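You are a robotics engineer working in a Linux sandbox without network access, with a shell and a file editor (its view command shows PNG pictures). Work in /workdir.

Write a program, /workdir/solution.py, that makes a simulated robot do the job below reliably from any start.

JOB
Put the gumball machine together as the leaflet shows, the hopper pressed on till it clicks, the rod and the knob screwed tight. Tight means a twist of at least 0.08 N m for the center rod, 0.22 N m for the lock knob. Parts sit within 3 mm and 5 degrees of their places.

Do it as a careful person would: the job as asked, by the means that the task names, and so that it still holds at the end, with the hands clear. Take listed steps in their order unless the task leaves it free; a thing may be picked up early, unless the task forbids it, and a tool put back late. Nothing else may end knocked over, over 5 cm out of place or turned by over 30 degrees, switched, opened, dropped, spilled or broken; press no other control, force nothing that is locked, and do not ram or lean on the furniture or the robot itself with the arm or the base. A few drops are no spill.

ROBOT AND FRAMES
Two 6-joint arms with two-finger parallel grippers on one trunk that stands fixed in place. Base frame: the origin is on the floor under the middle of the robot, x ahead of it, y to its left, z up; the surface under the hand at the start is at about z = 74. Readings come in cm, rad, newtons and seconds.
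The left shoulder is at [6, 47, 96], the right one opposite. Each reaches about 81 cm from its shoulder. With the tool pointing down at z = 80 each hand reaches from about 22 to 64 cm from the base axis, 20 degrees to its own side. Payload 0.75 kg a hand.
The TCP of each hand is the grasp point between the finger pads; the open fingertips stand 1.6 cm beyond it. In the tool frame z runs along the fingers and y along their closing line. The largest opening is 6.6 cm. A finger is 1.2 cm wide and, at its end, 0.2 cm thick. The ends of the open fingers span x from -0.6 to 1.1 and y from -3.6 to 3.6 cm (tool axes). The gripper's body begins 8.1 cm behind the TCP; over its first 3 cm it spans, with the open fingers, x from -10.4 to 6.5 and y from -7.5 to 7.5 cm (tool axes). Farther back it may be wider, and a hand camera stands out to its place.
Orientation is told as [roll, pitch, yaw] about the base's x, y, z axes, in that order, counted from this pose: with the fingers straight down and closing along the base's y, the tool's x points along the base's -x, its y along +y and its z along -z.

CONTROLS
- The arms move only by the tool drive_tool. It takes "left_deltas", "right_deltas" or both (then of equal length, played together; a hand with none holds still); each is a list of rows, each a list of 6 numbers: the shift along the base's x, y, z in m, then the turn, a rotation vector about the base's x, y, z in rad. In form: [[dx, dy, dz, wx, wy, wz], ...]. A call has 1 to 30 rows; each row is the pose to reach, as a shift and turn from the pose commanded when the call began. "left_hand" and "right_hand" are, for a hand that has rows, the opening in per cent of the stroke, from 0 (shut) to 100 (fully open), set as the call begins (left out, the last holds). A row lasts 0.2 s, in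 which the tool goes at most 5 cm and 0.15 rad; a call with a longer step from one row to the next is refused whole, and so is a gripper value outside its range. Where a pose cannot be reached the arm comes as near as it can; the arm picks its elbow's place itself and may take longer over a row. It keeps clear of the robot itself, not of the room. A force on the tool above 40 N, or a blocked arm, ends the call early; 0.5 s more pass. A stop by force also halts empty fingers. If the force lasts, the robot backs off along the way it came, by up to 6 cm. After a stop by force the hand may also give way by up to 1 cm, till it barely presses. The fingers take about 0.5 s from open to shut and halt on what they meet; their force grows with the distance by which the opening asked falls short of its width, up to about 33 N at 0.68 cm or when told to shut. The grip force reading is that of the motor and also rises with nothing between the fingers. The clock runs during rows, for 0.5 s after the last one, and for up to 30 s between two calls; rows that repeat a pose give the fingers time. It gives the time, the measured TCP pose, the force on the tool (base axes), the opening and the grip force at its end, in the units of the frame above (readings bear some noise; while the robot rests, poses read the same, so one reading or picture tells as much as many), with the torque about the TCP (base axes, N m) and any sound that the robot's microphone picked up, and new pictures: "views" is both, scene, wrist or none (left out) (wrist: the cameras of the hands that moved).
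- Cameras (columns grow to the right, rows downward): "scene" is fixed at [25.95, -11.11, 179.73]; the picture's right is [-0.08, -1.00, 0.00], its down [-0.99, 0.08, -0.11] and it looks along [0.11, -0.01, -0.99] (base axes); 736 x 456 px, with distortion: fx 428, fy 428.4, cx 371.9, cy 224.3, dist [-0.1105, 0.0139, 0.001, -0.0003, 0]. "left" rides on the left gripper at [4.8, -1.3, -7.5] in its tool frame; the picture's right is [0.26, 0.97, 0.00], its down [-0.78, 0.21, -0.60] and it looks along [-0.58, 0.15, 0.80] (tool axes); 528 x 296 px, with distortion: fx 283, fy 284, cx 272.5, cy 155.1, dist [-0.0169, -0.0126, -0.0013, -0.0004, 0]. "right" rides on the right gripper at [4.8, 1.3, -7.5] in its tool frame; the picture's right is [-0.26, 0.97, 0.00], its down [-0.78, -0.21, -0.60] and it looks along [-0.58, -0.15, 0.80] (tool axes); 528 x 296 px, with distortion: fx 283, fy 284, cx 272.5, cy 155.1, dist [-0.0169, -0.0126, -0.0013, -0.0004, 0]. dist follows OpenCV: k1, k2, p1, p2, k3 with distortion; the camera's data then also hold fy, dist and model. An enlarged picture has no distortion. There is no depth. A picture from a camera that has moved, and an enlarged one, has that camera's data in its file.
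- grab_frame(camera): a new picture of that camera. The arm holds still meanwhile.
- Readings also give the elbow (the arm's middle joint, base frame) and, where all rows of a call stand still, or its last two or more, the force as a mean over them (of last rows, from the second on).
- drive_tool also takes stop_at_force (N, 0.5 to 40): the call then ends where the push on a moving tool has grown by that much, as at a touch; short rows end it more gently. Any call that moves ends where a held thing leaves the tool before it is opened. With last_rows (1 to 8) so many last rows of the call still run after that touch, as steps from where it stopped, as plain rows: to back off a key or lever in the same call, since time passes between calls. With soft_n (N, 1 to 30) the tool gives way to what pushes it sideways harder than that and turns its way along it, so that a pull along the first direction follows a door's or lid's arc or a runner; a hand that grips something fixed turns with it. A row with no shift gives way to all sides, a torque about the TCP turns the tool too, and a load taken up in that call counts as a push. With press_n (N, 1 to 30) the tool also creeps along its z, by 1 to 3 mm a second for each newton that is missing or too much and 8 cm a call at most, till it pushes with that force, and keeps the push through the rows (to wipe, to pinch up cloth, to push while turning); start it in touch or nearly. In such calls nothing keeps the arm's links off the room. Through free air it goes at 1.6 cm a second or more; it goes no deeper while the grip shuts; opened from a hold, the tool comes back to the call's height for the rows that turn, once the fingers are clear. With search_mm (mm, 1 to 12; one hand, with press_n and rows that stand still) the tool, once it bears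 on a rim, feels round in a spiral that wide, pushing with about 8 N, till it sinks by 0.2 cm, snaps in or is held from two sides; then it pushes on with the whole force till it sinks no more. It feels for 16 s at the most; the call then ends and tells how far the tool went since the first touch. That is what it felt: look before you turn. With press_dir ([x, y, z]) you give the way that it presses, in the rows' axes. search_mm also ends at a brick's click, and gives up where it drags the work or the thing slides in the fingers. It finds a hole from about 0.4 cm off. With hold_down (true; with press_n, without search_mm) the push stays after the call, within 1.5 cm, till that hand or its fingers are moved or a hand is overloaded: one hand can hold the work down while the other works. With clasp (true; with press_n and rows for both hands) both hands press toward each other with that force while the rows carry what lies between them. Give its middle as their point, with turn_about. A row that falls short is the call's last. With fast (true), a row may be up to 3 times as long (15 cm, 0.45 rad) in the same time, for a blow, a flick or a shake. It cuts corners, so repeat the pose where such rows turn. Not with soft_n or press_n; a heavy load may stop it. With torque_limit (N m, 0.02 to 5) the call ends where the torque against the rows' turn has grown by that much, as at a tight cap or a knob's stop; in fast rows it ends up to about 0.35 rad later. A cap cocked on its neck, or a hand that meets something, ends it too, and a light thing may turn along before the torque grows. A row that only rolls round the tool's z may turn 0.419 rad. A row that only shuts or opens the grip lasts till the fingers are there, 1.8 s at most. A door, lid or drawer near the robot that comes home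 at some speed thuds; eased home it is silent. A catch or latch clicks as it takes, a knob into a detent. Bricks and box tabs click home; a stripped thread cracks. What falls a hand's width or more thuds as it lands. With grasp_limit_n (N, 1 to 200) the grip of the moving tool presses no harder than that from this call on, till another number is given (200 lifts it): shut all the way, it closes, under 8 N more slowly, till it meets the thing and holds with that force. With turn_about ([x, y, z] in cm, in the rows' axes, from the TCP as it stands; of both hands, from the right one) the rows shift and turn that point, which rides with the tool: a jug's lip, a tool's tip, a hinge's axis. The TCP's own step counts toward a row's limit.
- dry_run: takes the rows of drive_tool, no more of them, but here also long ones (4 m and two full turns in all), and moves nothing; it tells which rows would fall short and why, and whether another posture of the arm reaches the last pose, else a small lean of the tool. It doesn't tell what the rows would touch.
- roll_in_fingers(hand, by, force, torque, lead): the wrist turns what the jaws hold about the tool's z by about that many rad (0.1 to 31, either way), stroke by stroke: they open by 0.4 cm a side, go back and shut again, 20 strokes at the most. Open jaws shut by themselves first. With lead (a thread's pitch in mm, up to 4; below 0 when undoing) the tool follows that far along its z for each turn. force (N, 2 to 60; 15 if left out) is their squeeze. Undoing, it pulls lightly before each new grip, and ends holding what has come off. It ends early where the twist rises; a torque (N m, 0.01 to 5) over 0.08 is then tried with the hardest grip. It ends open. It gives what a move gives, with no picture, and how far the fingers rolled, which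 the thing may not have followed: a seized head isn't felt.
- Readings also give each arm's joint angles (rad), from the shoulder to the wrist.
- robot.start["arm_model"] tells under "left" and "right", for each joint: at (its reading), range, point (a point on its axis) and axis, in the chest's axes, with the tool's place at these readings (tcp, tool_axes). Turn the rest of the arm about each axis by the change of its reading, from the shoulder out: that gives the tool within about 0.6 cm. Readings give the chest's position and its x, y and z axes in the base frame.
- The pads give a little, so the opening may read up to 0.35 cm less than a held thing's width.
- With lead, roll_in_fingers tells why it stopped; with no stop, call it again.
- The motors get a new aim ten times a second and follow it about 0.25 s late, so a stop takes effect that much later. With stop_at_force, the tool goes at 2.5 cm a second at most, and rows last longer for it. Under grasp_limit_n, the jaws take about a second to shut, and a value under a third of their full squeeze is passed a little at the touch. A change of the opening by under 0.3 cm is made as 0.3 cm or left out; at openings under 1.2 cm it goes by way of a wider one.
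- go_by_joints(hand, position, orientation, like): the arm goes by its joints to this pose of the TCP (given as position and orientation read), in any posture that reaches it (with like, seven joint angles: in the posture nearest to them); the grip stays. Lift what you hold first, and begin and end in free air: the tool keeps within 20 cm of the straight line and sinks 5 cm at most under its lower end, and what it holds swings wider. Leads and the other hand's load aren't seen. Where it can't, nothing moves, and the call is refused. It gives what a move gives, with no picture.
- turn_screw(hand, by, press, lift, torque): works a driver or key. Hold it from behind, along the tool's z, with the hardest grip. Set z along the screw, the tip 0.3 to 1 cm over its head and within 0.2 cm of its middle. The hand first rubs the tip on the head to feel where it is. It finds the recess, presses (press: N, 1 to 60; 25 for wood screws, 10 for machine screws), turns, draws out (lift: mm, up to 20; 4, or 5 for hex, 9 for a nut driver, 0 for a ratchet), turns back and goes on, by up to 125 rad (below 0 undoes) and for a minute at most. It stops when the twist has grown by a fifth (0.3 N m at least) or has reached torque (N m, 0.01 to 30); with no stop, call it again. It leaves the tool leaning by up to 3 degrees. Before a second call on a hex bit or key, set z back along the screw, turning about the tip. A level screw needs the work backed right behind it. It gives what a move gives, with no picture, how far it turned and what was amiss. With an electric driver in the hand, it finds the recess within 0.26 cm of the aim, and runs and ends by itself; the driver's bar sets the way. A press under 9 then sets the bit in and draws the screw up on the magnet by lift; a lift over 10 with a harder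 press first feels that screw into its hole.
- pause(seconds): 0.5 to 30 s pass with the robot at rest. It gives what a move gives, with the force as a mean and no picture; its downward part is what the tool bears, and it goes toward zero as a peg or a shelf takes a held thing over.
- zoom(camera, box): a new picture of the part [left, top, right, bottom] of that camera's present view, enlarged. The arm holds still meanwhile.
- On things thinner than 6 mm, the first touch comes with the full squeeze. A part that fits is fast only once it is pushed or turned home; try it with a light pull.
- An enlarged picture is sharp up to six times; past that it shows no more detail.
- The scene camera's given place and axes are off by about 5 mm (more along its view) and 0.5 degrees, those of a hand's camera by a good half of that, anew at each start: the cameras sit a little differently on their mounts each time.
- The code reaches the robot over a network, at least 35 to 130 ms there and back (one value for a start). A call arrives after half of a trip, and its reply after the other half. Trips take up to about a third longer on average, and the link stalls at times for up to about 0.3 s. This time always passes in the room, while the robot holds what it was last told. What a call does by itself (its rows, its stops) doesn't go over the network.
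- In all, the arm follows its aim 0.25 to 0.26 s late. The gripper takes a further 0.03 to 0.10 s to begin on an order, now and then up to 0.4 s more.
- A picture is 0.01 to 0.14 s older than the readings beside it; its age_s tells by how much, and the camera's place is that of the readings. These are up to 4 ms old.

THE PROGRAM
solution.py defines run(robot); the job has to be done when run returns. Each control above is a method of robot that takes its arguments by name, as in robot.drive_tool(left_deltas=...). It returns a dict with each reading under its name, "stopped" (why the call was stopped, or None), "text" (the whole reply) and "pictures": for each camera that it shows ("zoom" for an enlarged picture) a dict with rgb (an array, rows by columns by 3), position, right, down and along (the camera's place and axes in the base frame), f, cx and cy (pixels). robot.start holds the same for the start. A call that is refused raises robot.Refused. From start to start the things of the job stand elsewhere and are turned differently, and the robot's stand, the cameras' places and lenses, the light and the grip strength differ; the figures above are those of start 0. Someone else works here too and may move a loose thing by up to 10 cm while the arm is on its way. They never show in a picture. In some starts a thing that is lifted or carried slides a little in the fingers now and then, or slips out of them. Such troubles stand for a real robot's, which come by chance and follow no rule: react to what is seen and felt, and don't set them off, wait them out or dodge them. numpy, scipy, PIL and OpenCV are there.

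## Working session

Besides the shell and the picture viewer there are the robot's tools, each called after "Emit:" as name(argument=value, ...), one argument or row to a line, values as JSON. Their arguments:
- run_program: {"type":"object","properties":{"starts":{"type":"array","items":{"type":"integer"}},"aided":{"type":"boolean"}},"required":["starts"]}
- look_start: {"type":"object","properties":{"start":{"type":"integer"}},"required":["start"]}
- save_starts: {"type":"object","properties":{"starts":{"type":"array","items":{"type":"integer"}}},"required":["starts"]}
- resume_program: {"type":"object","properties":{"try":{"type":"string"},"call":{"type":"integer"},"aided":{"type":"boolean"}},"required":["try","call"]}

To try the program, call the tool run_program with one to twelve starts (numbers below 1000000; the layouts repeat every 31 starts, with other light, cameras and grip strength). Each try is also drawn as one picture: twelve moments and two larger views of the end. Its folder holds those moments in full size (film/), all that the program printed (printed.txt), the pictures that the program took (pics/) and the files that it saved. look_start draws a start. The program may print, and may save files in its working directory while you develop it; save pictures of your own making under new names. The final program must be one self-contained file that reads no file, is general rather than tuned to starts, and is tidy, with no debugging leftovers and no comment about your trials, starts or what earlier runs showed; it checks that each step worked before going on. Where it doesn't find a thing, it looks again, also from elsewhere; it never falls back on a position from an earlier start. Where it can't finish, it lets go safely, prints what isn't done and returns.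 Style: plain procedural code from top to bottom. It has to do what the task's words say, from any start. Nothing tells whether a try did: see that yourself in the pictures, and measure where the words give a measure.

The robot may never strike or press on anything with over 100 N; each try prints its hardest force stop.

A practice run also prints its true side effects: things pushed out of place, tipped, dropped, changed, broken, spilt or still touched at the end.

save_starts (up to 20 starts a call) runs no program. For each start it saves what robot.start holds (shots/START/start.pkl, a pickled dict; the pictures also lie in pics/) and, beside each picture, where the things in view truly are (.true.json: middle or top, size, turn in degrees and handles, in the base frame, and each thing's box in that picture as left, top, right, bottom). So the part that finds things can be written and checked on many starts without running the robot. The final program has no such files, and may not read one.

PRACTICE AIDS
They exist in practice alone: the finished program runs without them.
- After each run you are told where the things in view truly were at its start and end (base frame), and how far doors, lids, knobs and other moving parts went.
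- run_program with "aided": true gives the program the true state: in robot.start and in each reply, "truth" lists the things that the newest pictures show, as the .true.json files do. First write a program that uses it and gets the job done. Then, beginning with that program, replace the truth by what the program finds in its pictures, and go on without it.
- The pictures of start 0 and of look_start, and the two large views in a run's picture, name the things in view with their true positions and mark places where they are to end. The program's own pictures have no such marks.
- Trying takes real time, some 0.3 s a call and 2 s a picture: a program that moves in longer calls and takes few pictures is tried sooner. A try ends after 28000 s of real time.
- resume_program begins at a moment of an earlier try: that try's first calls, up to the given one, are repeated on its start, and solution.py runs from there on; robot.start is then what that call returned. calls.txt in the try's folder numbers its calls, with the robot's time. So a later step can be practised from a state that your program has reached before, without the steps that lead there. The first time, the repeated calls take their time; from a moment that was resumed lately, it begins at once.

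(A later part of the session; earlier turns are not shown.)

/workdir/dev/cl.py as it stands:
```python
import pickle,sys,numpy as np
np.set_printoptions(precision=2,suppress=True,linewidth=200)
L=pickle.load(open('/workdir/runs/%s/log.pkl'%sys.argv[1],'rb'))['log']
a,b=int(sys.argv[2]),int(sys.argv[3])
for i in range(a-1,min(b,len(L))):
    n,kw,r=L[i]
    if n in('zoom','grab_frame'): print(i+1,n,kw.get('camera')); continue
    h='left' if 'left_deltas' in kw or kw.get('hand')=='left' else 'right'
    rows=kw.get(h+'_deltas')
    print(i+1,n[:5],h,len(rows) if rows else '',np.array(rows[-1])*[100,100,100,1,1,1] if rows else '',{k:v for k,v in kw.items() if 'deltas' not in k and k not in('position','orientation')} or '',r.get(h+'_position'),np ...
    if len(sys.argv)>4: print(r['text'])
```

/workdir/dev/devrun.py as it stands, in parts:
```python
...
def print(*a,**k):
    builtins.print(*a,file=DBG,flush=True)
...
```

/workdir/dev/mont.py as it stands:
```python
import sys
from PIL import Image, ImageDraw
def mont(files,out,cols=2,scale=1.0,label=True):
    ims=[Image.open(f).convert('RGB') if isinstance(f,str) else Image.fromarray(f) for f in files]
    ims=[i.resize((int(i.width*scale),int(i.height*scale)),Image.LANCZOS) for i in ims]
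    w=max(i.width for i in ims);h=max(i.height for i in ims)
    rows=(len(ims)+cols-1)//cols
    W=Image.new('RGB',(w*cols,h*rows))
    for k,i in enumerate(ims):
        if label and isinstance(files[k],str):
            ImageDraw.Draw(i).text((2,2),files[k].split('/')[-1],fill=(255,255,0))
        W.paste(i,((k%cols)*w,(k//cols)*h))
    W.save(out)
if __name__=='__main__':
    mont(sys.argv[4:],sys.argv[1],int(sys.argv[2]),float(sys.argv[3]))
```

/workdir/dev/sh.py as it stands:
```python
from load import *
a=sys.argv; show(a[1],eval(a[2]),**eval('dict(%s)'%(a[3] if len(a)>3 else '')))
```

```bash
cd /workdir; grep -n -A30 "FOOL lid" runs/087_start302/dbg.txt | cut -c1-200; dev/py dev/cl.py 087_start302 1236 1266; grep -n -A60 "FOOL rod" runs/087_start304/dbg.txt | cut -c1-150 | grep -v "scene"
```

```text
1694:FOOL lid 3.6 66
1695-   obs1254 #1235 left hopper n196 m0.31 s1 [-15.3 -29.9   0.5  -0.   -0.   -0.7]
1696-   obs1255 #1235 left base n88 m0.46 s6 [ 1.  -1.3 -0.6 -0.1 -0.4 -0. ]
1697-   obs1256 #1235 left hopper n304 m0.38 s1 [ 0.2  1.4  0.9  0.  -0.1  0.2]
1698-   obs1257 #1235 left base n46 m0.19 s0 [-0.1  0.3 -0.2  0.  -0.  -0.1]
1699-   obs1258 #1235 left hopper n306 m0.20 s13 [-8.6 -1.9  1.4 -0.1  0.3  0.2]
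1700-   moved? 3.38 0.4 0.2
1701-   obs1259 #1235 left base n88 m0.46 s6 [ 1.  -1.3 -0.6 -0.1 -0.4 -0. ]
1702-   obs1260 #1235 left hopper n304 m0.38 s1 [ 0.2  1.4  0.9  0.  -0.1  0.2]
1703-   obs1261 #1235 left base n46 m0.19 s0 [-0.1  0.3 -0.2  0.  -0.  -0.1]
1704-   obs1262 #1235 left hopper n306 m0.20 s13 [-8.6 -1.9  1.4 -0.1  0.3  0.2]
1705-lid: the base has been moved; trying again
1706-T 2157.9
1707-CHECKPOINT lid2 1235
1708-   obs1263 #1241 right lid n223 m0.65 s0 [ 0.  -0.3  0.   0.1  0.1  0.4]
1709-   obs1264 #1241 right lid n222 m0.65 s0 [ 0.  -0.3  0.   0.1  0.1  0.1]
1710-   obs1265 #1241 right lid n223 m0.65 s0 [ 0.  -0.3  0.   0.1  0.1  0.4]
1711-   #1244 drive_tool: stopped in row 6 (right hand): the force on the tool passed its limit at 43 N (the readings are from after the stop); the commanded pose is now the measured one
1712-lid: the right hand was stopped on its way; trying again
1713-T 2179.3
1714-CHECKPOINT lid3 1245
1715-   obs1266 #1248 right lid n246 m0.66 s30 [-0.1  1.2  0.6  7.3  0.9 -0.8]
1716-   obs1267 #1248 right lid n246 m0.65 s0 [-0.1  1.2  0.6  7.5  0.8 -0.4]
1717-   obs1268 #1248 right lid n246 m0.66 s30 [-0.1  1.2  0.6  7.3  0.9 -0.8]
1718-   #1251 drive_tool: stopped in row 5 (right hand): the force on the tool passed its limit at 44 N (the readings are from after the stop); the commanded pose is now the measured one
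1719-lid: the right hand was stopped on its way; trying again
1720-T 2190.1
1721-CHECKPOINT lid4 1252
1722-   obs1269 #1255 right lid n232 m0.56 s29 [-0.3  1.   0.1  7.4  2.  -0.5]
1723-   obs1270 #1255 right lid n231 m0.57 s1 [-0.3  1.1  0.3  7.8  2.3 -2.6]
1724-   obs1271 #1255 right lid n232 m0.56 s29 [-0.3  1.   0.1  7.4  2.  -0.5]
1236 drive left 21 [-11.23  54.6    2.24   0.32   0.65   1.8 ]  [30.37, 57.09, 105.85] [-0.44 -0.33  0.    1.92  0.06  1.53  0.04] [-2. -1. -2.]  
1237 go_by left   {'hand': 'left'} [30.41, 57.17, 105.94] [-0.44 -0.33  0.    1.92  0.06  1.53  0.03] [-2. -2. -2.]  
1238 drive right 9 [-0.09  0.07  5.4  -0.   -0.    0.01]  [44.71, -17.14, 107.41] [0.64 0.38 0.   1.01 0.05 1.61 0.08] [-3. -4. -3.]  
1239 drive right 22 [-10.48 -12.34 -27.4    0.04  -0.06   1.21] {'grasp_limit_n': 200} [34.25, -29.51, 80.88] [ 0.43  0.26  0.    2.2   0.34  0.69 -1.61] [1. 1. 0.]  
1240 drive right 1 [0. 0. 0. 0. 0. 0.] {'grasp_limit_n': 200} [34.23, -29.51, 80.86] [ 0.43  0.26  0.    2.2   0.34  0.69 -1.61] [ 1. -0.  1.]  
1241 zoom right
1242 drive right 8 [ 0.02 -0.48 -2.9  -0.02  0.   -0.01]  [34.67, -29.53, 78.36] [ 0.42  0.33  0.    2.2   0.37  0.6  -1.65] [-1.  2. 13.]  
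1243 drive right 8 [-0.54 -0.18 -0.37 -0.01  0.02 -0.  ]  [34.1, -29.49, 78.35] [ 0.43  0.33  0.    2.21  0.36  0.61 -1.63] [-2.  4. 15.]  
1244 drive right 7 [-0.03 -0.04 -0.72  0.    0.   -0.01]  [34.12, -29.49, 78.31] [ 0.43  0.32  0.    2.21  0.38  0.6  -1.64] [-2. -1.  9.]  stopped in row 6 (right hand): the force on the tool passed its limit at 43 N (the readings are from after the stop); the commanded pose is now the measured one
1245 go_by right   {'hand': 'right'} [34.12, -29.49, 78.33] [ 0.43  0.32  0.    2.21  0.38  0.6  -1.64] [ 0. -0.  9.]  
1246 drive right 9 [ 0.36  0.15  5.81  0.01 -0.01  0.  ]  [33.83, -29.79, 82.88] [ 0.43  0.2   0.    2.19  0.31  0.77 -1.56] [ 1. -0. -2.]  
1247 drive right 4 [-0.61 -0.24 -3.62 -0.01  0.03  0.01] {'grasp_limit_n': 200} [33.96, -29.66, 80.5] [ 0.43  0.26  0.    2.2   0.34  0.69 -1.6 ] [0. 0. 1.]  
1248 zoom right
1249 drive right 8 [-0.05 -0.15 -2.71 -0.14 -0.01  0.02]  [34.15, -29.56, 78.28] [ 0.5   0.34  0.    2.17  0.14  0.65 -1.38] [-0. -1. 17.]  
1250 drive right 8 [-0.23 -0.14 -0.4  -0.01  0.01  0.01]  [34.06, -29.35, 78.29] [ 0.51  0.34  0.    2.17  0.14  0.65 -1.38] [-5.  1. 27.]  
1251 drive right 7 [-0.09 -0.2  -0.77 -0.    0.01  0.  ]  [34.09, -29.36, 78.27] [ 0.51  0.34  0.    2.17  0.14  0.65 -1.39] [-2. -2. 10.]  stopped in row 5 (right hand): the force on the tool passed its limit at 44 N (the readings are from after the stop); the commanded pose is now the measured one
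1252 go_by right   {'hand': 'right'} [34.1, -29.36, 78.28] [ 0.51  0.34  0.    2.17  0.14  0.65 -1.39] [-0. -2. 10.]  
1253 drive right 9 [ 0.38  0.18  5.8   0.01 -0.01  0.  ]  [33.82, -29.6, 82.72] [ 0.51  0.22  0.    2.15  0.12  0.81 -1.36] [ 1.  0. -3.]  
1254 drive right 4 [-0.76 -0.42 -3.61 -0.01  0.03 -0.  ] {'grasp_limit_n': 200} [33.71, -29.74, 80.4] [ 0.5   0.27  0.    2.17  0.14  0.73 -1.39] [0. 0. 2.]  
1255 zoom right
1256 drive right 8 [ 0.06 -0.07 -2.68 -0.15 -0.03  0.02]  [34.57, -29.9, 78.99] [ 0.56  0.33  0.    2.13 -0.07  0.72 -1.07] [-10. -18.  24.]  
1257 drive right 8 [-0.78  0.14 -1.11 -0.01  0.03  0.09]  [33.37, -28.92, 77.53] [ 0.61  0.38  0.    2.13 -0.06  0.71 -1.22] [-6.  0. 27.]  
1258 drive right 7 [ 0.17 -0.4  -0.44 -0.   -0.   -0.05]  [33.47, -28.96, 77.49] [ 0.61  0.38  0.    2.13 -0.07  0.7  -1.2 ] [-10.   2.  37.]  
1259 drive right 4 [0. 0. 0. 0. 0. 0.] {'right_hand': 63.78787878787879} [33.53, -29.0, 77.37] [ 0.61  0.38  0.    2.13 -0.07  0.7  -1.19] [-1.  0.  8.]  stopped in row 1 (right hand): the force on the tool passed its limit at 42 N (the readings are from after the stop); the commanded pose is now the measured one
1260 go_by right   {'hand': 'right'} [33.55, -29.0, 77.39] [ 0.61  0.38  0.    2.13 -0.07  0.7  -1.19] [-0. -0.  6.]  
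1261 drive right 6 [ 0.38  0.29  3.76  0.02 -0.01  0.  ]  [33.15, -29.17, 79.76] [ 0.6   0.32  0.    2.12 -0.06  0.79 -1.21] [-0.  0. -2.]  
1262 drive right 22 [ -3.91 -21.34  24.7    0.06  -0.03  -1.71]  [30.18, -49.81, 105.2] [-0.15 -0.36  0.    1.97  0.04  1.57 -0.3 ] [ 3. -1.  1.]  
1263 drive right 8 [-0.2  -7.44  0.33  0.02  0.   -0.58]  [29.48, -57.28, 105.71] [-0.46 -0.33  0.    1.92  0.06  1.57 -0.03] [-2.  2. -3.]  
1264 go_by right   {'hand': 'right'} [29.53, -57.31, 105.75] [-0.46 -0.33  0.    1.92  0.06  1.57 -0.02] [-2.  1. -1.]  
1265 zoom scene
1266 zoom scene
1149:FOOL rod 4.6 292
1150-   obs866 #884 left hopper n361 m0.40 s1 [-16.5  43.6   0.   -0.   -0.   -0.1]
1151-   obs867 #884 left base n108 m0.50 s1 [-0.  -1.2 -0.5  0.   0.  -0.1]
1152-   obs868 #884 left hopper n289 m0.59 s0 [ 0.1 -0.4 -0.2 -0.   0.1  0. ]
1153-   obs869 #884 left base n149 m0.22 s5 [ 2.5 -4.5 -1.9  0.  -0.1 -0.5]
1154-   obs870 #884 left hopper n289 m0.13 s4 [-1.4  5.  -0.7  0.2  0.   0. ]
1155-   moved? 4.68 0.56 0.16
1156-   obs871 #884 left base n108 m0.50 s1 [-0.  -1.2 -0.5  0.   0.  -0.1]
1157-   obs872 #884 left hopper n289 m0.59 s0 [ 0.1 -0.4 -0.2 -0.   0.1  0. ]
1158-   obs873 #884 left base n149 m0.22 s5 [ 2.5 -4.5 -1.9  0.  -0.1 -0.5]
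1159-   obs874 #884 left hopper n289 m0.13 s4 [-1.4  5.  -0.7  0.2  0.   0. ]
1160-rod: the base has been moved; trying again
1161-T 1520.2
1162-CHECKPOINT rod2 884
1163-   obs875 #890 right rod n367 m0.69 s0 [-0.   0.1  0.1 -0.3 -0.   0.2]
1164-   obs876 #890 right rod n356 m0.66 s1 [ 3.3 -0.8 -0.7 -1.8 -5.5  1.4]
1165-   obs877 #890 right rod n367 m0.69 s0 [-0.   0.1  0.1 -0.3 -0.   0.2]
1171-   lost ['base']
1172-   tried base [ 39. -15.  74.] [0.64 0.08 0.18 0.63 0.09 0.4  0.72 0.13 0.58 0.61 0.08 0.36]
1175-   fetch rod 2.1 28
1176-   obs884 #903 right rod n246 m0.32 s1 [ 1.4  3.5 -0.3 -0.3  0.   0. ]
1177-rod: the rod isn't where it was; trying again
1178-T 1558.9
1179-CHECKPOINT rod3 903
1187-   lost ['rod']
1188-   obs892 #910 right rod n178 m0.50 s9 [ -4.  -18.  -10.1   0.6  -3.2   7.6]
1189-   obs893 #911 right rod n282 m0.38 s4 [ 1.7  0.9 -2.8  0.1  0.5  0.7]
1190-   obs894 #915 right lid n100 m0.66 s13 [-0.6 22.2 -0.2  2.   0.6  1.9]
1191-   obs895 #915 right base n35 m0.65 s4 [ 3.7  2.7  1.   0.3 -0.3 -1.1]
1192-   obs896 #915 right hopper n154 m0.55 s5 [-0.1  1.8  0.9  0.  -0.2  0. ]
1193-   obs897 #915 right ring n165 m0.73 s1 [-2.6 -3.4 -0.7 -0.   0.   1.6]
1194-   obs898 #915 right plate n89 m0.57 s0 [-0.2 -0.1  1.  -0.1  0.1 -0.2]
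1195-   obs899 #915 right knob none
1196-   obs900 #915 right globe n346 m0.49 s1 [ 1.7 -1.5 -0.6 -0.  -0.   0. ]
1197-   obs901 #915 right cup none
1198-   obs902 #915 right stand n76 m0.58 s67 [ 24.6  -2.5 -21.8   0.   -0.6  -0.6]
1199-   obs903 #915 right wheel none
1200-   obs904 #915 right mechanism none
1201-   tried rod [ 31. -24.  74.] [0.34 0.37 0.26 0.19 0.14 0.22 0.25 0.27 0.23 0.22 0.14 0.19 0.2  0.23]
1202-   CAND right rod 0.19 0.37 [ 32.99 -25.28] False
1203-   tried rod [ 63. -51.  74.] [0.23 0.24 0.3  0.16 0.13 0.3  0.19 0.18 0.3  0.15 0.21 0.25 0.16 0.26]
1204-   CAND right rod 0.16 0.3 [ 60.69 -47.58] False
1205-   tried rod [ 28.5 -14.5  74. ] [0.4  0.39 0.29 0.19 0.15 0.19 0.21 0.2  0.22 0.19 0.16 0.15 0.19 0.21]
1206-   CAND right rod 0.15 0.4 [ 27.56 -13.45] False
1207-   tried rod [ 30.  -31.5  74. ] [0.34 0.33 0.26 0.23 0.18 0.14 0.13 0.15 0.27 0.27 0.18 0.14 0.14 0.24]
1208-   CAND right rod 0.14 0.34 [ 30.36 -30.76] False
1209-   obs905 #923 left lid none
```

```bash
cd /workdir; dev/py dev/cl.py 087_start302 1208 1234 | cut -c1-190;  dev/py dev/cl.py 087_start304 884 897 | cut -c1-190; dev/py dev/sh.py 087_start302 "[1263,1266,1269]" "gamma=.8,cols=3"; cp /tmp/a.png /tmp/b.png; dev/py dev/sh.py 087_start304 "[875,884,892]" "gamma=.8,cols=3"; dev/py dev/mont.py /tmp/c.png 1 1 /tmp/b.png /tmp/a.png
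```

```text
1208 drive left 2 [ 0.06  0.64  0.03 -0.    0.    0.01]  [30.72, 57.1, 105.97] [-0.44 -0.33  0.    1.91  0.07  1.53  0.03] [-1. -1. -1.]  
1209 go_by left   {'hand': 'left'} [30.67, 57.08, 105.99] [-0.44 -0.33  0.    1.91  0.07  1.53  0.03] [-1. -1. -2.]  
1210 drive right 4 [0. 0. 0. 0. 0. 0.] {'right_hand': 42.87878787878788} [45.84, -23.79, 97.66] [ 0.52  0.39  0.    1.3   0.03  1.48 -0.01] [ 1.  0. -1.]  
1211 drive right 15 [-16.74 -33.37   7.23   0.04   0.    -0.96]  [29.32, -57.18, 106.27] [-0.46 -0.34  0.    1.91  0.07  1.58 -0.04] [2. 1. 0.]  
1212 go_by right   {'hand': 'right'} [29.31, -57.19, 106.27] [-0.46 -0.34  0.    1.91  0.07  1.58 -0.04] [ 2. -1. -0.]  
1213 zoom scene
1214 zoom scene
1215 drive right 22 [  4.85  23.18 -21.51  -0.03  -0.08   2.22] {'grasp_limit_n': 200, 'right_hand': 100.0} [33.61, -34.13, 85.08] [ 0.4   0.09  0.    2.22  0.07  0.84 -1.43] [-2. -1.  0.]  
1216 zoom right
1217 zoom right
1218 drive right 12 [ 0.09  4.06 -4.99  0.15  0.04 -0.01]  [34.17, -29.6, 80.48] [ 0.43  0.26  0.    2.2   0.33  0.67 -1.61] [-0. -0.  1.]  
1219 zoom right
1220 drive right 2 [0. 0. 0. 0. 0. 0.] {'right_hand': 79.84848484848486} [34.14, -29.61, 80.45] [ 0.43  0.26  0.    2.2   0.33  0.67 -1.61] [-1.  0.  2.]  
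1221 drive right 8 [-0.12 -0.23 -0.04 -0.   -0.    0.01]  [33.9, -29.81, 80.46] [ 0.43  0.26  0.    2.22  0.33  0.67 -1.62] [-0.  0.  1.]  
1222 drive right 6 [ 0.13  0.11 -2.37  0.    0.   -0.01]  [34.03, -29.94, 77.99] [ 0.42  0.33  0.    2.22  0.36  0.6  -1.66] [-1.  0.  2.]  
1223 zoom right
1224 drive right 8 [ 0.04 -0.01 -0.22 -0.   -0.01  0.01]  [34.2, -29.8, 77.89] [ 0.42  0.34  0.    2.22  0.37  0.59 -1.66] [1. 1. 2.]  
1225 drive right 8 [-0.12 -0.02 -0.08 -0.    0.    0.  ]  [34.1, -29.9, 77.78] [ 0.43  0.34  0.    2.22  0.36  0.59 -1.66] [0. 0. 0.]  
1226 drive right 8 [-0.02  0.04  0.01  0.   -0.   -0.  ]  [33.99, -29.75, 77.83] [ 0.43  0.34  0.    2.22  0.37  0.59 -1.66] [0. 1. 1.]  
1227 drive right 8 [ 0.04 -0.04 -0.01  0.    0.   -0.  ]  [34.06, -29.94, 77.67] [ 0.43  0.34  0.    2.23  0.37  0.58 -1.67] [1. 1. 0.]  
1228 drive right 8 [ 0.    0.06  0.06 -0.    0.   -0.  ]  [34.02, -29.83, 77.67] [ 0.43  0.34  0.    2.22  0.38  0.59 -1.67] [ 1. -0.  2.]  
1229 drive right 6 [0. 0. 0. 0. 0. 0.] {'grasp_limit_n': 200, 'right_hand': 0.0} [34.06, -29.83, 77.77] [ 0.42  0.34  0.    2.22  0.37  0.59 -1.67] [-4.  0.  8.]  
1230 drive right 6 [ 0.73  0.48  5.27  0.02 -0.02 -0.  ]  [33.93, -29.79, 81.67] [ 0.43  0.23  0.    2.2   0.32  0.72 -1.59] [-1. -0. -3.]  
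1231 zoom right
1232 drive right 22 [10.03 12.23 19.97 -0.04  0.1  -1.22]  [44.82, -17.13, 102.69] [0.64 0.36 0.   1.2  0.05 1.44 0.08] [1. 0. 1.]  
1233 drive right 2 [ 0.  -0.  -0.1 -0.   0.  -0. ]  [44.84, -17.13, 102.41] [0.64 0.36 0.   1.21 0.05 1.43 0.08] [1. 0. 0.]  
1234 drive left 20 [ 11.08 -54.41  -2.37  -0.31  -0.65  -1.8 ] {'left_hand': 100.0} [41.8, 2.93, 103.21] [ 0.74  0.41  0.    1.23  0.5   1.06 -0.81] [-4.  3. -2.]  
884 zoom left
885 drive left 22 [-8.89 55.59 12.99  0.38  0.59  1.86]  [29.8, 56.28, 106.16] [-0.39 -0.34  0.    1.92  0.02  1.57 -0.03] [-2. -1. -2.]  
886 drive left 3 [-0.25  1.5   0.05  0.01  0.02  0.05]  [29.57, 57.82, 106.23] [-0.43 -0.32  0.    1.9   0.01  1.58 -0.02] [-2. -2. -1.]  
887 go_by left   {'hand': 'left'} [29.59, 57.84, 106.24] [-0.43 -0.32  0.    1.9   0.01  1.58 -0.02] [-1. -2. -1.]  
888 drive right 5 [-0.    0.04  3.4   0.02 -0.03 -0.  ]  [40.79, -18.82, 97.94] [ 0.75  0.14  0.    1.71 -0.17  1.01  0.4 ] [ 0.  1. -2.]  
889 drive right 18 [ 22.86   0.82 -16.04  -0.03   0.01  -0.45] {'grasp_limit_n': 200} [63.52, -17.77, 83.18] [ 0.54  1.09  0.    0.58 -0.25  1.22  0.62] [2. 0. 1.]  
890 zoom right
891 drive right 8 [-0.14  0.27 -2.61  0.    0.01  0.01]  [63.55, -16.8, 82.37] [ 0.55  1.09  0.    0.61 -0.25  1.15  0.62] [-6.  0. 11.]  
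892 drive right 8 [-0.25 -0.61 -1.59 -0.02  0.03 -0.01]  [63.61, -16.93, 82.34] [ 0.55  1.1   0.    0.58 -0.25  1.18  0.63] [-8. -1. 17.]  
893 drive right 11 [-0.2  -0.28 -1.41 -0.01  0.01  0.  ]  [64.04, -17.03, 82.23] [ 0.55  1.09  0.    0.62 -0.26  1.13  0.64] [-2.  2. 24.]  
894 drive right 4 [0. 0. 0. 0. 0. 0.] {'right_hand': 36.21212121212121} [63.1, -18.36, 78.13] [ 0.54  1.14  0.    0.64 -0.25  1.14  0.63] [0. 1. 5.]  
895 drive right 12 [-0.   -0.63 11.04  0.01 -0.   -0.01]  [62.64, -19.3, 85.61] [ 0.53  1.09  0.    0.47 -0.23  1.4   0.57] [ 2.  1. -3.]  
896 drive right 21 [-34.07 -38.94  17.45   0.11   0.29  -0.39]  [29.52, -58.07, 106.47] [-0.42 -0.33  0.    1.9  -0.03  1.57  0.  ] [ 3. -1.  1.]  
897 go_by right   {'hand': 'right'} [29.44, -58.02, 106.42] [-0.42 -0.33  0.    1.9  -0.03  1.57  0.  ] [ 2. -1.  1.]  
```

View /tmp/c.png

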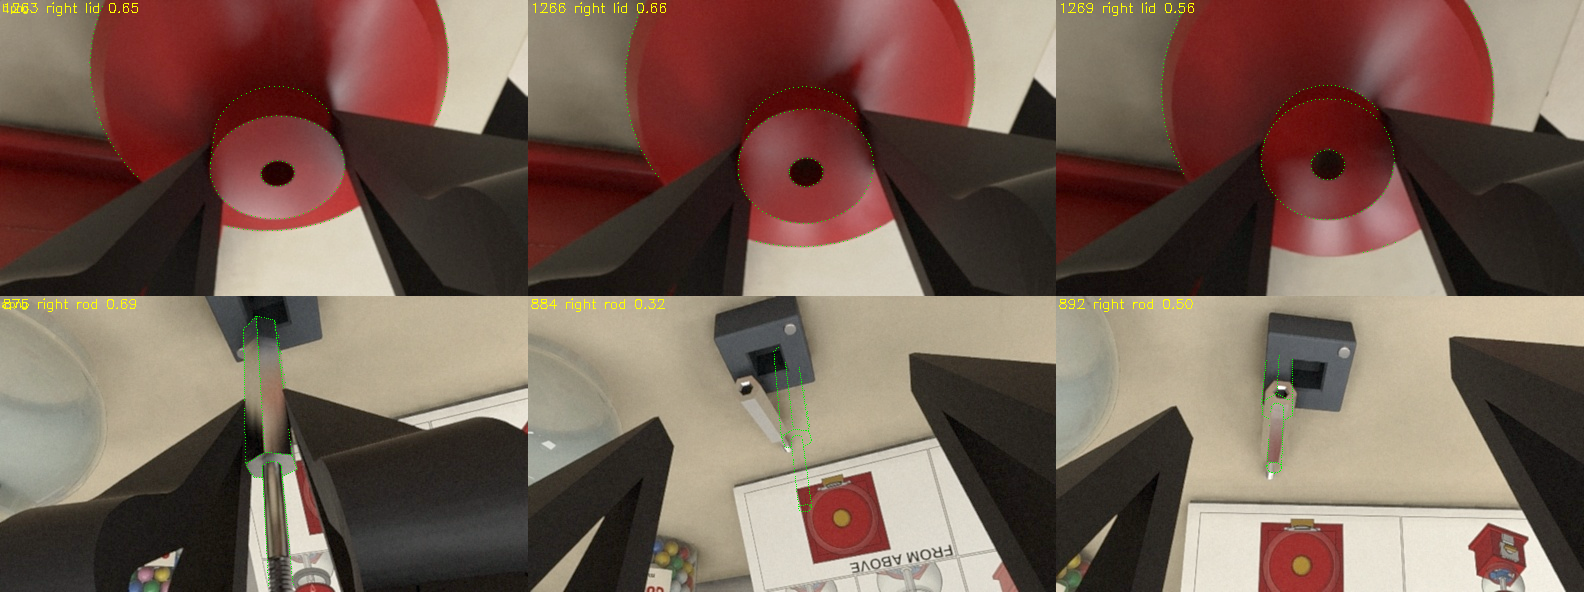

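```bash
cd /workdir; cat > /tmp/t.py <<'EOF'
import pickle,sys
L=pickle.load(open('runs/%s/log.pkl'%sys.argv[1],'rb'))['log']
for i in range(int(sys.argv[2]),int(sys.argv[3])):
    t=L[i-1][2].get('truth')
    if t:
        print(i,[(x['name'].split()[-1],x['centre'],x['yaw'],x['tilt'],x['foot_top_z']) for x in (t if isinstance(t,list) else t['things']) if x['name'].split()[-1] in sys.argv[4:] and 'foot_top_z' in x])
EOF
python3 /tmp/t.py 087_start302 1213 1267 lid base knob; python3 /tmp/t.py 087_start304 870 904 rod
```

```text
1213 [('base', [43.2, -20.3, 78.5], -103.0, 0, [74.0, 83.0]), ('lid', [33.8, -29.5, 75.5], -75.0, 0, [74.0, 77.1]), ('knob', [38.7, -3.5, 75.0], -7.0, 0, [74.0, 76.1])]
1214 [('base', [43.2, -20.3, 78.5], -103.0, 0, [74.0, 83.0]), ('lid', [33.8, -29.5, 75.5], -75.0, 0, [74.0, 77.1]), ('knob', [38.7, -3.5, 75.0], -7.0, 0, [74.0, 76.1])]
1215 [('base', [43.2, -20.3, 78.5], -103.0, 0, [74.0, 83.0]), ('lid', [33.8, -29.5, 75.5], -75.0, 0, [74.0, 77.1]), ('knob', [38.7, -3.5, 75.0], -7.0, 0, [74.0, 76.1])]
1216 [('base', [43.2, -20.3, 78.5], -103.0, 0, [74.0, 83.0]), ('lid', [33.8, -29.5, 75.5], -75.0, 0, [74.0, 77.1]), ('knob', [38.7, -3.5, 75.0], -7.0, 0, [74.0, 76.1])]
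1217 [('base', [43.2, -20.3, 78.5], -103.0, 0, [74.0, 83.0]), ('lid', [33.8, -29.5, 75.5], -75.0, 0, [74.0, 77.1]), ('knob', [38.7, -3.5, 75.0], -7.0, 0, [74.0, 76.1])]
1218 [('base', [43.2, -20.3, 78.5], -103.0, 0, [74.0, 83.0]), ('lid', [33.8, -29.5, 75.5], -75.0, 0, [74.0, 77.1]), ('knob', [38.7, -3.5, 75.0], -7.0, 0, [74.0, 76.1])]
1219 [('base', [43.2, -20.3, 78.5], -103.0, 0, [74.0, 83.0]), ('lid', [33.8, -29.5, 75.5], -75.0, 0, [74.0, 77.1]), ('knob', [38.7, -3.5, 75.0], -7.0, 0, [74.0, 76.1])]
1220 [('base', [43.2, -20.3, 78.5], -103.0, 0, [74.0, 83.0]), ('lid', [33.8, -29.5, 75.5], -75.0, 0, [74.0, 77.1]), ('knob', [38.7, -3.5, 75.0], -7.0, 0, [74.0, 76.1])]
1221 [('base', [43.2, -20.3, 78.5], -103.0, 0, [74.0, 83.0]), ('lid', [33.8, -29.5, 75.5], -75.0, 0, [74.0, 77.1]), ('knob', [38.7, -3.5, 75.0], -7.0, 0, [74.0, 76.1])]
1222 [('base', [43.2, -20.3, 78.5], -103.0, 0, [74.0, 83.0]), ('lid', [33.8, -29.5, 75.5], -75.0, 0, [74.0, 77.1]), ('knob', [38.7, -3.5, 75.0], -7.0, 0, [74.0, 76.1])]
1223 [('base', [43.2, -20.3, 78.5], -103.0, 0, [74.0, 83.0]), ('lid', [33.8, -29.5, 75.5], -75.0, 0, [74.0, 77.1]), ('knob', [38.7, -3.5, 75.0], -7.0, 0, [74.0, 76.1])]
1224 [('base', [43.2, -20.3, 78.5], -103.0, 0, [74.0, 83.0]), ('lid', [33.8, -29.5, 75.5], -75.0, 0, [74.0, 77.1]), ('knob', [38.7, -3.5, 75.0], -7.0, 0, [74.0, 76.1])]
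1225 [('base', [43.2, -20.3, 78.5], -103.0, 0, [74.0, 83.0]), ('lid', [33.8, -29.5, 75.5], -75.0, 0, [74.0, 77.1]), ('knob', [38.7, -3.5, 75.0], -7.0, 0, [74.0, 76.1])]
1226 [('base', [43.2, -20.3, 78.5], -103.0, 0, [74.0, 83.0]), ('lid', [33.8, -29.5, 75.5], -75.0, 0, [74.0, 77.1]), ('knob', [38.7, -3.5, 75.0], -7.0, 0, [74.0, 76.1])]
1227 [('base', [43.2, -20.3, 78.5], -103.0, 0, [74.0, 83.0]), ('lid', [33.8, -29.5, 75.5], -75.0, 0, [74.0, 77.1]), ('knob', [38.7, -3.5, 75.0], -7.0, 0, [74.0, 76.1])]
1228 [('base', [43.2, -20.3, 78.5], -103.0, 0, [74.0, 83.0]), ('lid', [33.8, -29.5, 75.5], -75.0, 0, [74.0, 77.1]), ('knob', [38.7, -3.5, 75.0], -7.0, 0, [74.0, 76.1])]
1229 [('base', [43.2, -20.3, 78.5], -103.0, 0, [74.0, 83.0]), ('lid', [33.8, -29.6, 75.6], -75.0, 0, [74.0, 77.1]), ('knob', [38.7, -3.5, 75.0], -7.0, 0, [74.0, 76.1])]
1230 [('base', [43.2, -20.3, 78.5], -103.0, 0, [74.0, 83.0]), ('lid', [33.8, -29.6, 79.5], -75.0, 1, [77.9, 81.1]), ('knob', [38.7, -3.5, 75.0], -7.0, 0, [74.0, 76.1])]
1231 [('base', [43.2, -20.3, 78.5], -103.0, 0, [74.0, 83.0]), ('lid', [33.8, -29.6, 79.5], -75.0, 1, [77.9, 81.1]), ('knob', [38.7, -3.5, 75.0], -7.0, 0, [74.0, 76.1])]
1232 [('base', [43.2, -20.3, 78.5], -103.0, 0, [74.0, 83.0]), ('lid', [44.8, -16.8, 100.7], -147.0, 0, [99.1, 102.3]), ('knob', [38.7, -3.5, 75.0], -7.0, 0, [74.0, 76.1])]
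1233 [('base', [43.2, -20.3, 78.5], -103.0, 0, [74.0, 83.0]), ('lid', [44.8, -16.8, 100.4], -147.0, 1, [98.8, 102.0]), ('knob', [38.7, -3.5, 75.0], -7.0, 0, [74.0, 76.1])]
1234 [('base', [43.2, -20.3, 78.5], -103.0, 0, [74.0, 83.0]), ('lid', [44.7, -16.8, 100.3], -147.0, 1, [98.6, 101.9]), ('knob', [38.7, -3.5, 75.0], -7.0, 0, [74.0, 76.1])]
1235 [('base', [43.2, -20.3, 78.5], -103.0, 0, [74.0, 83.0]), ('lid', [44.7, -16.8, 100.3], -147.0, 1, [98.6, 101.9]), ('knob', [38.7, -3.5, 75.0], -7.0, 0, [74.0, 76.1])]
1236 [('base', [43.2, -20.3, 78.5], -103.0, 0, [74.0, 83.0]), ('lid', [44.7, -16.8, 100.2], -147.0, 1, [98.5, 101.8]), ('knob', [38.7, -3.5, 75.0], -7.0, 0, [74.0, 76.1])]
1237 [('base', [43.2, -20.3, 78.5], -103.0, 0, [74.0, 83.0]), ('lid', [44.7, -16.8, 100.2], -147.0, 1, [98.5, 101.8]), ('knob', [38.7, -3.5, 75.0], -7.0, 0, [74.0, 76.1])]
1238 [('base', [43.2, -20.3, 78.5], -103.0, 0, [74.0, 83.0]), ('lid', [44.6, -16.9, 105.4], -147.0, 1, [103.8, 107.0]), ('knob', [38.7, -3.5, 75.0], -7.0, 0, [74.0, 76.1])]
1239 [('base', [43.2, -20.3, 78.5], -103.0, 0, [74.0, 83.0]), ('lid', [34.1, -29.3, 78.6], -75.0, 0, [77.1, 80.2]), ('knob', [38.7, -3.5, 75.0], -7.0, 0, [74.0, 76.1])]
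1240 [('base', [43.2, -20.3, 78.5], -103.0, 0, [74.0, 83.0]), ('lid', [34.1, -29.3, 78.6], -75.0, 0, [77.0, 80.2]), ('knob', [38.7, -3.5, 75.0], -7.0, 0, [74.0, 76.1])]
1241 [('base', [43.2, -20.3, 78.5], -103.0, 0, [74.0, 83.0]), ('lid', [34.1, -29.3, 78.6], -75.0, 0, [77.0, 80.2]), ('knob', [38.7, -3.5, 75.0], -7.0, 0, [74.0, 76.1])]
1242 [('base', [43.2, -20.3, 78.5], -103.0, 0, [74.0, 83.0]), ('lid', [34.4, -29.1, 76.2], -76.0, 8, [73.9, 78.5]), ('knob', [38.7, -3.5, 75.0], -7.0, 0, [74.0, 76.1])]
1243 [('base', [43.2, -20.3, 78.5], -103.0, 0, [74.0, 83.0]), ('lid', [33.9, -29.1, 76.2], -76.0, 8, [73.9, 78.5]), ('knob', [38.7, -3.5, 75.0], -7.0, 0, [74.0, 76.1])]
1244 [('base', [43.2, -20.3, 78.5], -103.0, 0, [74.0, 83.0]), ('lid', [33.9, -29.1, 76.2], -76.0, 8, [73.9, 78.5]), ('knob', [38.7, -3.5, 75.0], -7.0, 0, [74.0, 76.1])]
1245 [('base', [43.2, -20.3, 78.5], -103.0, 0, [74.0, 83.0]), ('lid', [33.9, -29.1, 76.2], -76.0, 8, [73.9, 78.5]), ('knob', [38.7, -3.5, 75.0], -7.0, 0, [74.0, 76.1])]
1246 [('base', [43.2, -20.3, 78.5], -103.0, 0, [74.0, 83.0]), ('lid', [33.7, -29.5, 80.7], -77.0, 7, [78.6, 82.9]), ('knob', [38.7, -3.5, 75.0], -7.0, 0, [74.0, 76.1])]
1247 [('base', [43.2, -20.3, 78.5], -103.0, 0, [74.0, 83.0]), ('lid', [33.8, -29.3, 78.3], -76.0, 8, [76.1, 80.5]), ('knob', [38.7, -3.5, 75.0], -7.0, 0, [74.0, 76.1])]
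1248 [('base', [43.2, -20.3, 78.5], -103.0, 0, [74.0, 83.0]), ('lid', [33.8, -29.3, 78.3], -76.0, 8, [76.1, 80.5]), ('knob', [38.7, -3.5, 75.0], -7.0, 0, [74.0, 76.1])]
1249 [('base', [43.2, -20.3, 78.5], -103.0, 0, [74.0, 83.0]), ('lid', [34.1, -29.2, 76.2], -78.0, 8, [74.0, 78.4]), ('knob', [38.7, -3.5, 75.0], -7.0, 0, [74.0, 76.1])]
1250 [('base', [43.2, -20.3, 78.5], -103.0, 0, [74.0, 83.0]), ('lid', [34.0, -29.0, 76.2], -78.0, 8, [74.0, 78.5]), ('knob', [38.7, -3.5, 75.0], -7.0, 0, [74.0, 76.1])]
1251 [('base', [43.2, -20.3, 78.5], -103.0, 0, [74.0, 83.0]), ('lid', [34.0, -29.0, 76.2], -78.0, 8, [73.9, 78.5]), ('knob', [38.7, -3.5, 75.0], -7.0, 0, [74.0, 76.1])]
1252 [('base', [43.2, -20.3, 78.5], -103.0, 0, [74.0, 83.0]), ('lid', [34.1, -29.0, 76.2], -78.0, 8, [73.9, 78.5]), ('knob', [38.7, -3.5, 75.0], -7.0, 0, [74.0, 76.1])]
1253 [('base', [43.2, -20.3, 78.5], -103.0, 0, [74.0, 83.0]), ('lid', [33.8, -29.4, 80.6], -78.0, 8, [78.4, 82.9]), ('knob', [38.7, -3.5, 75.0], -7.0, 0, [74.0, 76.1])]
1254 [('base', [43.2, -20.3, 78.5], -103.0, 0, [74.0, 83.0]), ('lid', [33.6, -29.5, 78.3], -78.0, 8, [76.0, 80.6]), ('knob', [38.7, -3.5, 75.0], -7.0, 0, [74.0, 76.1])]
1255 [('base', [43.2, -20.3, 78.5], -103.0, 0, [74.0, 83.0]), ('lid', [33.6, -29.5, 78.3], -78.0, 8, [76.0, 80.6]), ('knob', [38.7, -3.5, 75.0], -7.0, 0, [74.0, 76.1])]
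1256 [('base', [43.6, -20.1, 78.5], -101.0, 0, [74.0, 83.0]), ('lid', [34.7, -29.7, 77.1], -83.0, 2, [75.3, 78.8]), ('knob', [38.7, -3.5, 75.0], -7.0, 0, [74.0, 76.1])]
1257 [('base', [43.3, -18.8, 78.5], -106.0, 0, [74.0, 83.0]), ('lid', [33.5, -28.7, 75.5], -73.0, 0, [74.0, 77.1]), ('knob', [38.7, -3.5, 75.0], -7.0, 0, [74.0, 76.1])]
1258 [('base', [43.3, -18.8, 78.5], -106.0, 0, [74.0, 83.0]), ('lid', [33.6, -28.7, 75.5], -73.0, 0, [74.0, 77.1]), ('knob', [38.7, -3.5, 75.0], -7.0, 0, [74.0, 76.1])]
1259 [('base', [43.3, -18.8, 78.5], -106.0, 0, [74.0, 83.0]), ('lid', [33.6, -28.7, 75.5], -73.0, 0, [74.0, 77.1]), ('knob', [38.7, -3.5, 75.0], -7.0, 0, [74.0, 76.1])]
1260 [('base', [43.3, -18.8, 78.5], -106.0, 0, [74.0, 83.0]), ('lid', [33.5, -28.7, 75.5], -73.0, 0, [74.0, 77.1]), ('knob', [38.7, -3.5, 75.0], -7.0, 0, [74.0, 76.1])]
1261 [('base', [43.3, -18.8, 78.5], -106.0, 0, [74.0, 83.0]), ('lid', [33.2, -28.9, 75.5], -73.0, 0, [74.0, 77.1]), ('knob', [38.7, -3.5, 75.0], -7.0, 0, [74.0, 76.1])]
1262 [('base', [43.3, -18.8, 78.5], -106.0, 0, [74.0, 83.0]), ('lid', [33.2, -28.9, 75.5], -73.0, 0, [74.0, 77.1]), ('knob', [38.7, -3.5, 75.0], -7.0, 0, [74.0, 76.1])]
1263 [('base', [43.3, -18.8, 78.5], -106.0, 0, [74.0, 83.0]), ('lid', [33.2, -28.9, 75.5], -73.0, 0, [74.0, 77.1]), ('knob', [38.7, -3.5, 75.0], -7.0, 0, [74.0, 76.1])]
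1264 [('base', [43.3, -18.8, 78.5], -106.0, 0, [74.0, 83.0]), ('lid', [33.2, -28.9, 75.5], -73.0, 0, [74.0, 77.1]), ('knob', [38.7, -3.5, 75.0], -7.0, 0, [74.0, 76.1])]
1265 [('base', [43.3, -18.8, 78.5], -106.0, 0, [74.0, 83.0]), ('lid', [33.2, -28.9, 75.5], -73.0, 0, [74.0, 77.1]), ('knob', [38.7, -3.5, 75.0], -7.0, 0, [74.0, 76.1])]
1266 [('base', [43.3, -18.8, 78.5], -106.0, 0, [74.0, 83.0]), ('lid', [33.2, -28.9, 75.5], -73.0, 0, [74.0, 77.1]), ('knob', [38.7, -3.5, 75.0], -7.0, 0, [74.0, 76.1])]
870 [('rod', [63.3, -17.5, 79.9], 90.0, 0, [74.4, 85.4])]
871 [('rod', [63.3, -17.5, 79.9], 90.0, 0, [74.4, 85.4])]
872 [('rod', [63.3, -17.5, 79.9], 90.0, 0, [74.4, 85.4])]
873 [('rod', [63.3, -17.5, 79.9], 90.0, 0, [74.4, 85.4])]
874 [('rod', [63.3, -17.5, 79.9], 90.0, 0, [74.4, 85.4])]
875 [('rod', [63.3, -17.5, 79.9], 90.0, 0, [74.4, 85.4])]
876 [('rod', [63.3, -17.5, 79.9], 90.0, 0, [74.4, 85.4])]
877 [('rod', [63.4, -17.6, 79.9], 89.0, 1, [74.4, 85.4])]
878 [('rod', [63.1, -17.7, 82.5], 90.0, 1, [77.0, 88.0])]
879 [('rod', [63.3, -17.7, 83.4], 90.0, 2, [77.8, 88.9])]
880 [('rod', [63.3, -17.7, 83.3], 90.0, 2, [77.8, 88.9])]
881 [('rod', [51.0, -18.3, 95.8], 103.0, 2, [90.3, 101.3])]
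882 [('rod', [40.8, -18.7, 95.5], 114.0, 1, [90.0, 101.0])]
883 [('rod', [40.7, -18.7, 95.5], 114.0, 0, [90.0, 101.0])]
884 [('rod', [40.7, -18.7, 95.5], 114.0, 0, [90.0, 101.0])]
885 [('rod', [40.7, -18.8, 95.5], 114.0, 0, [90.0, 100.9])]
886 [('rod', [40.7, -18.8, 95.5], 114.0, 0, [90.0, 100.9])]
887 [('rod', [40.7, -18.8, 95.5], 114.0, 0, [90.0, 100.9])]
888 [('rod', [40.7, -18.7, 97.4], 114.0, 1, [91.9, 102.9])]
889 [('rod', [63.6, -17.8, 82.7], 89.0, 2, [77.2, 88.2])]
890 [('rod', [63.6, -17.8, 82.7], 89.0, 2, [77.2, 88.2])]
891 [('rod', [63.7, -16.8, 81.9], 90.0, 1, [76.4, 87.4])]
892 [('rod', [63.7, -16.9, 81.9], 89.0, 4, [76.3, 87.4])]
893 [('rod', [64.2, -17.1, 81.9], 90.0, 9, [76.3, 87.4])]
894 [('rod', [68.7, -18.8, 76.1], -80.0, 109, [73.2, 78.9])]
895 [('rod', [68.6, -18.8, 76.1], -79.0, 109, [73.2, 78.9])]
896 [('rod', [68.6, -18.8, 76.1], -79.0, 109, [73.2, 78.9])]
897 [('rod', [68.6, -18.8, 76.1], -79.0, 109, [73.2, 78.9])]
898 [('rod', [68.6, -18.8, 76.1], -79.0, 109, [73.2, 78.9])]
899 [('rod', [68.6, -18.8, 76.1], -79.0, 109, [73.2, 78.9])]
900 [('rod', [68.6, -18.8, 76.1], -79.0, 109, [73.2, 78.9])]
901 [('rod', [68.6, -18.8, 76.1], -79.0, 109, [73.2, 78.9])]
902 [('rod', [68.6, -18.8, 76.1], -79.0, 109, [73.2, 78.9])]
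903 [('rod', [68.6, -18.8, 76.1], -79.0, 109, [73.2, 78.9])]
```

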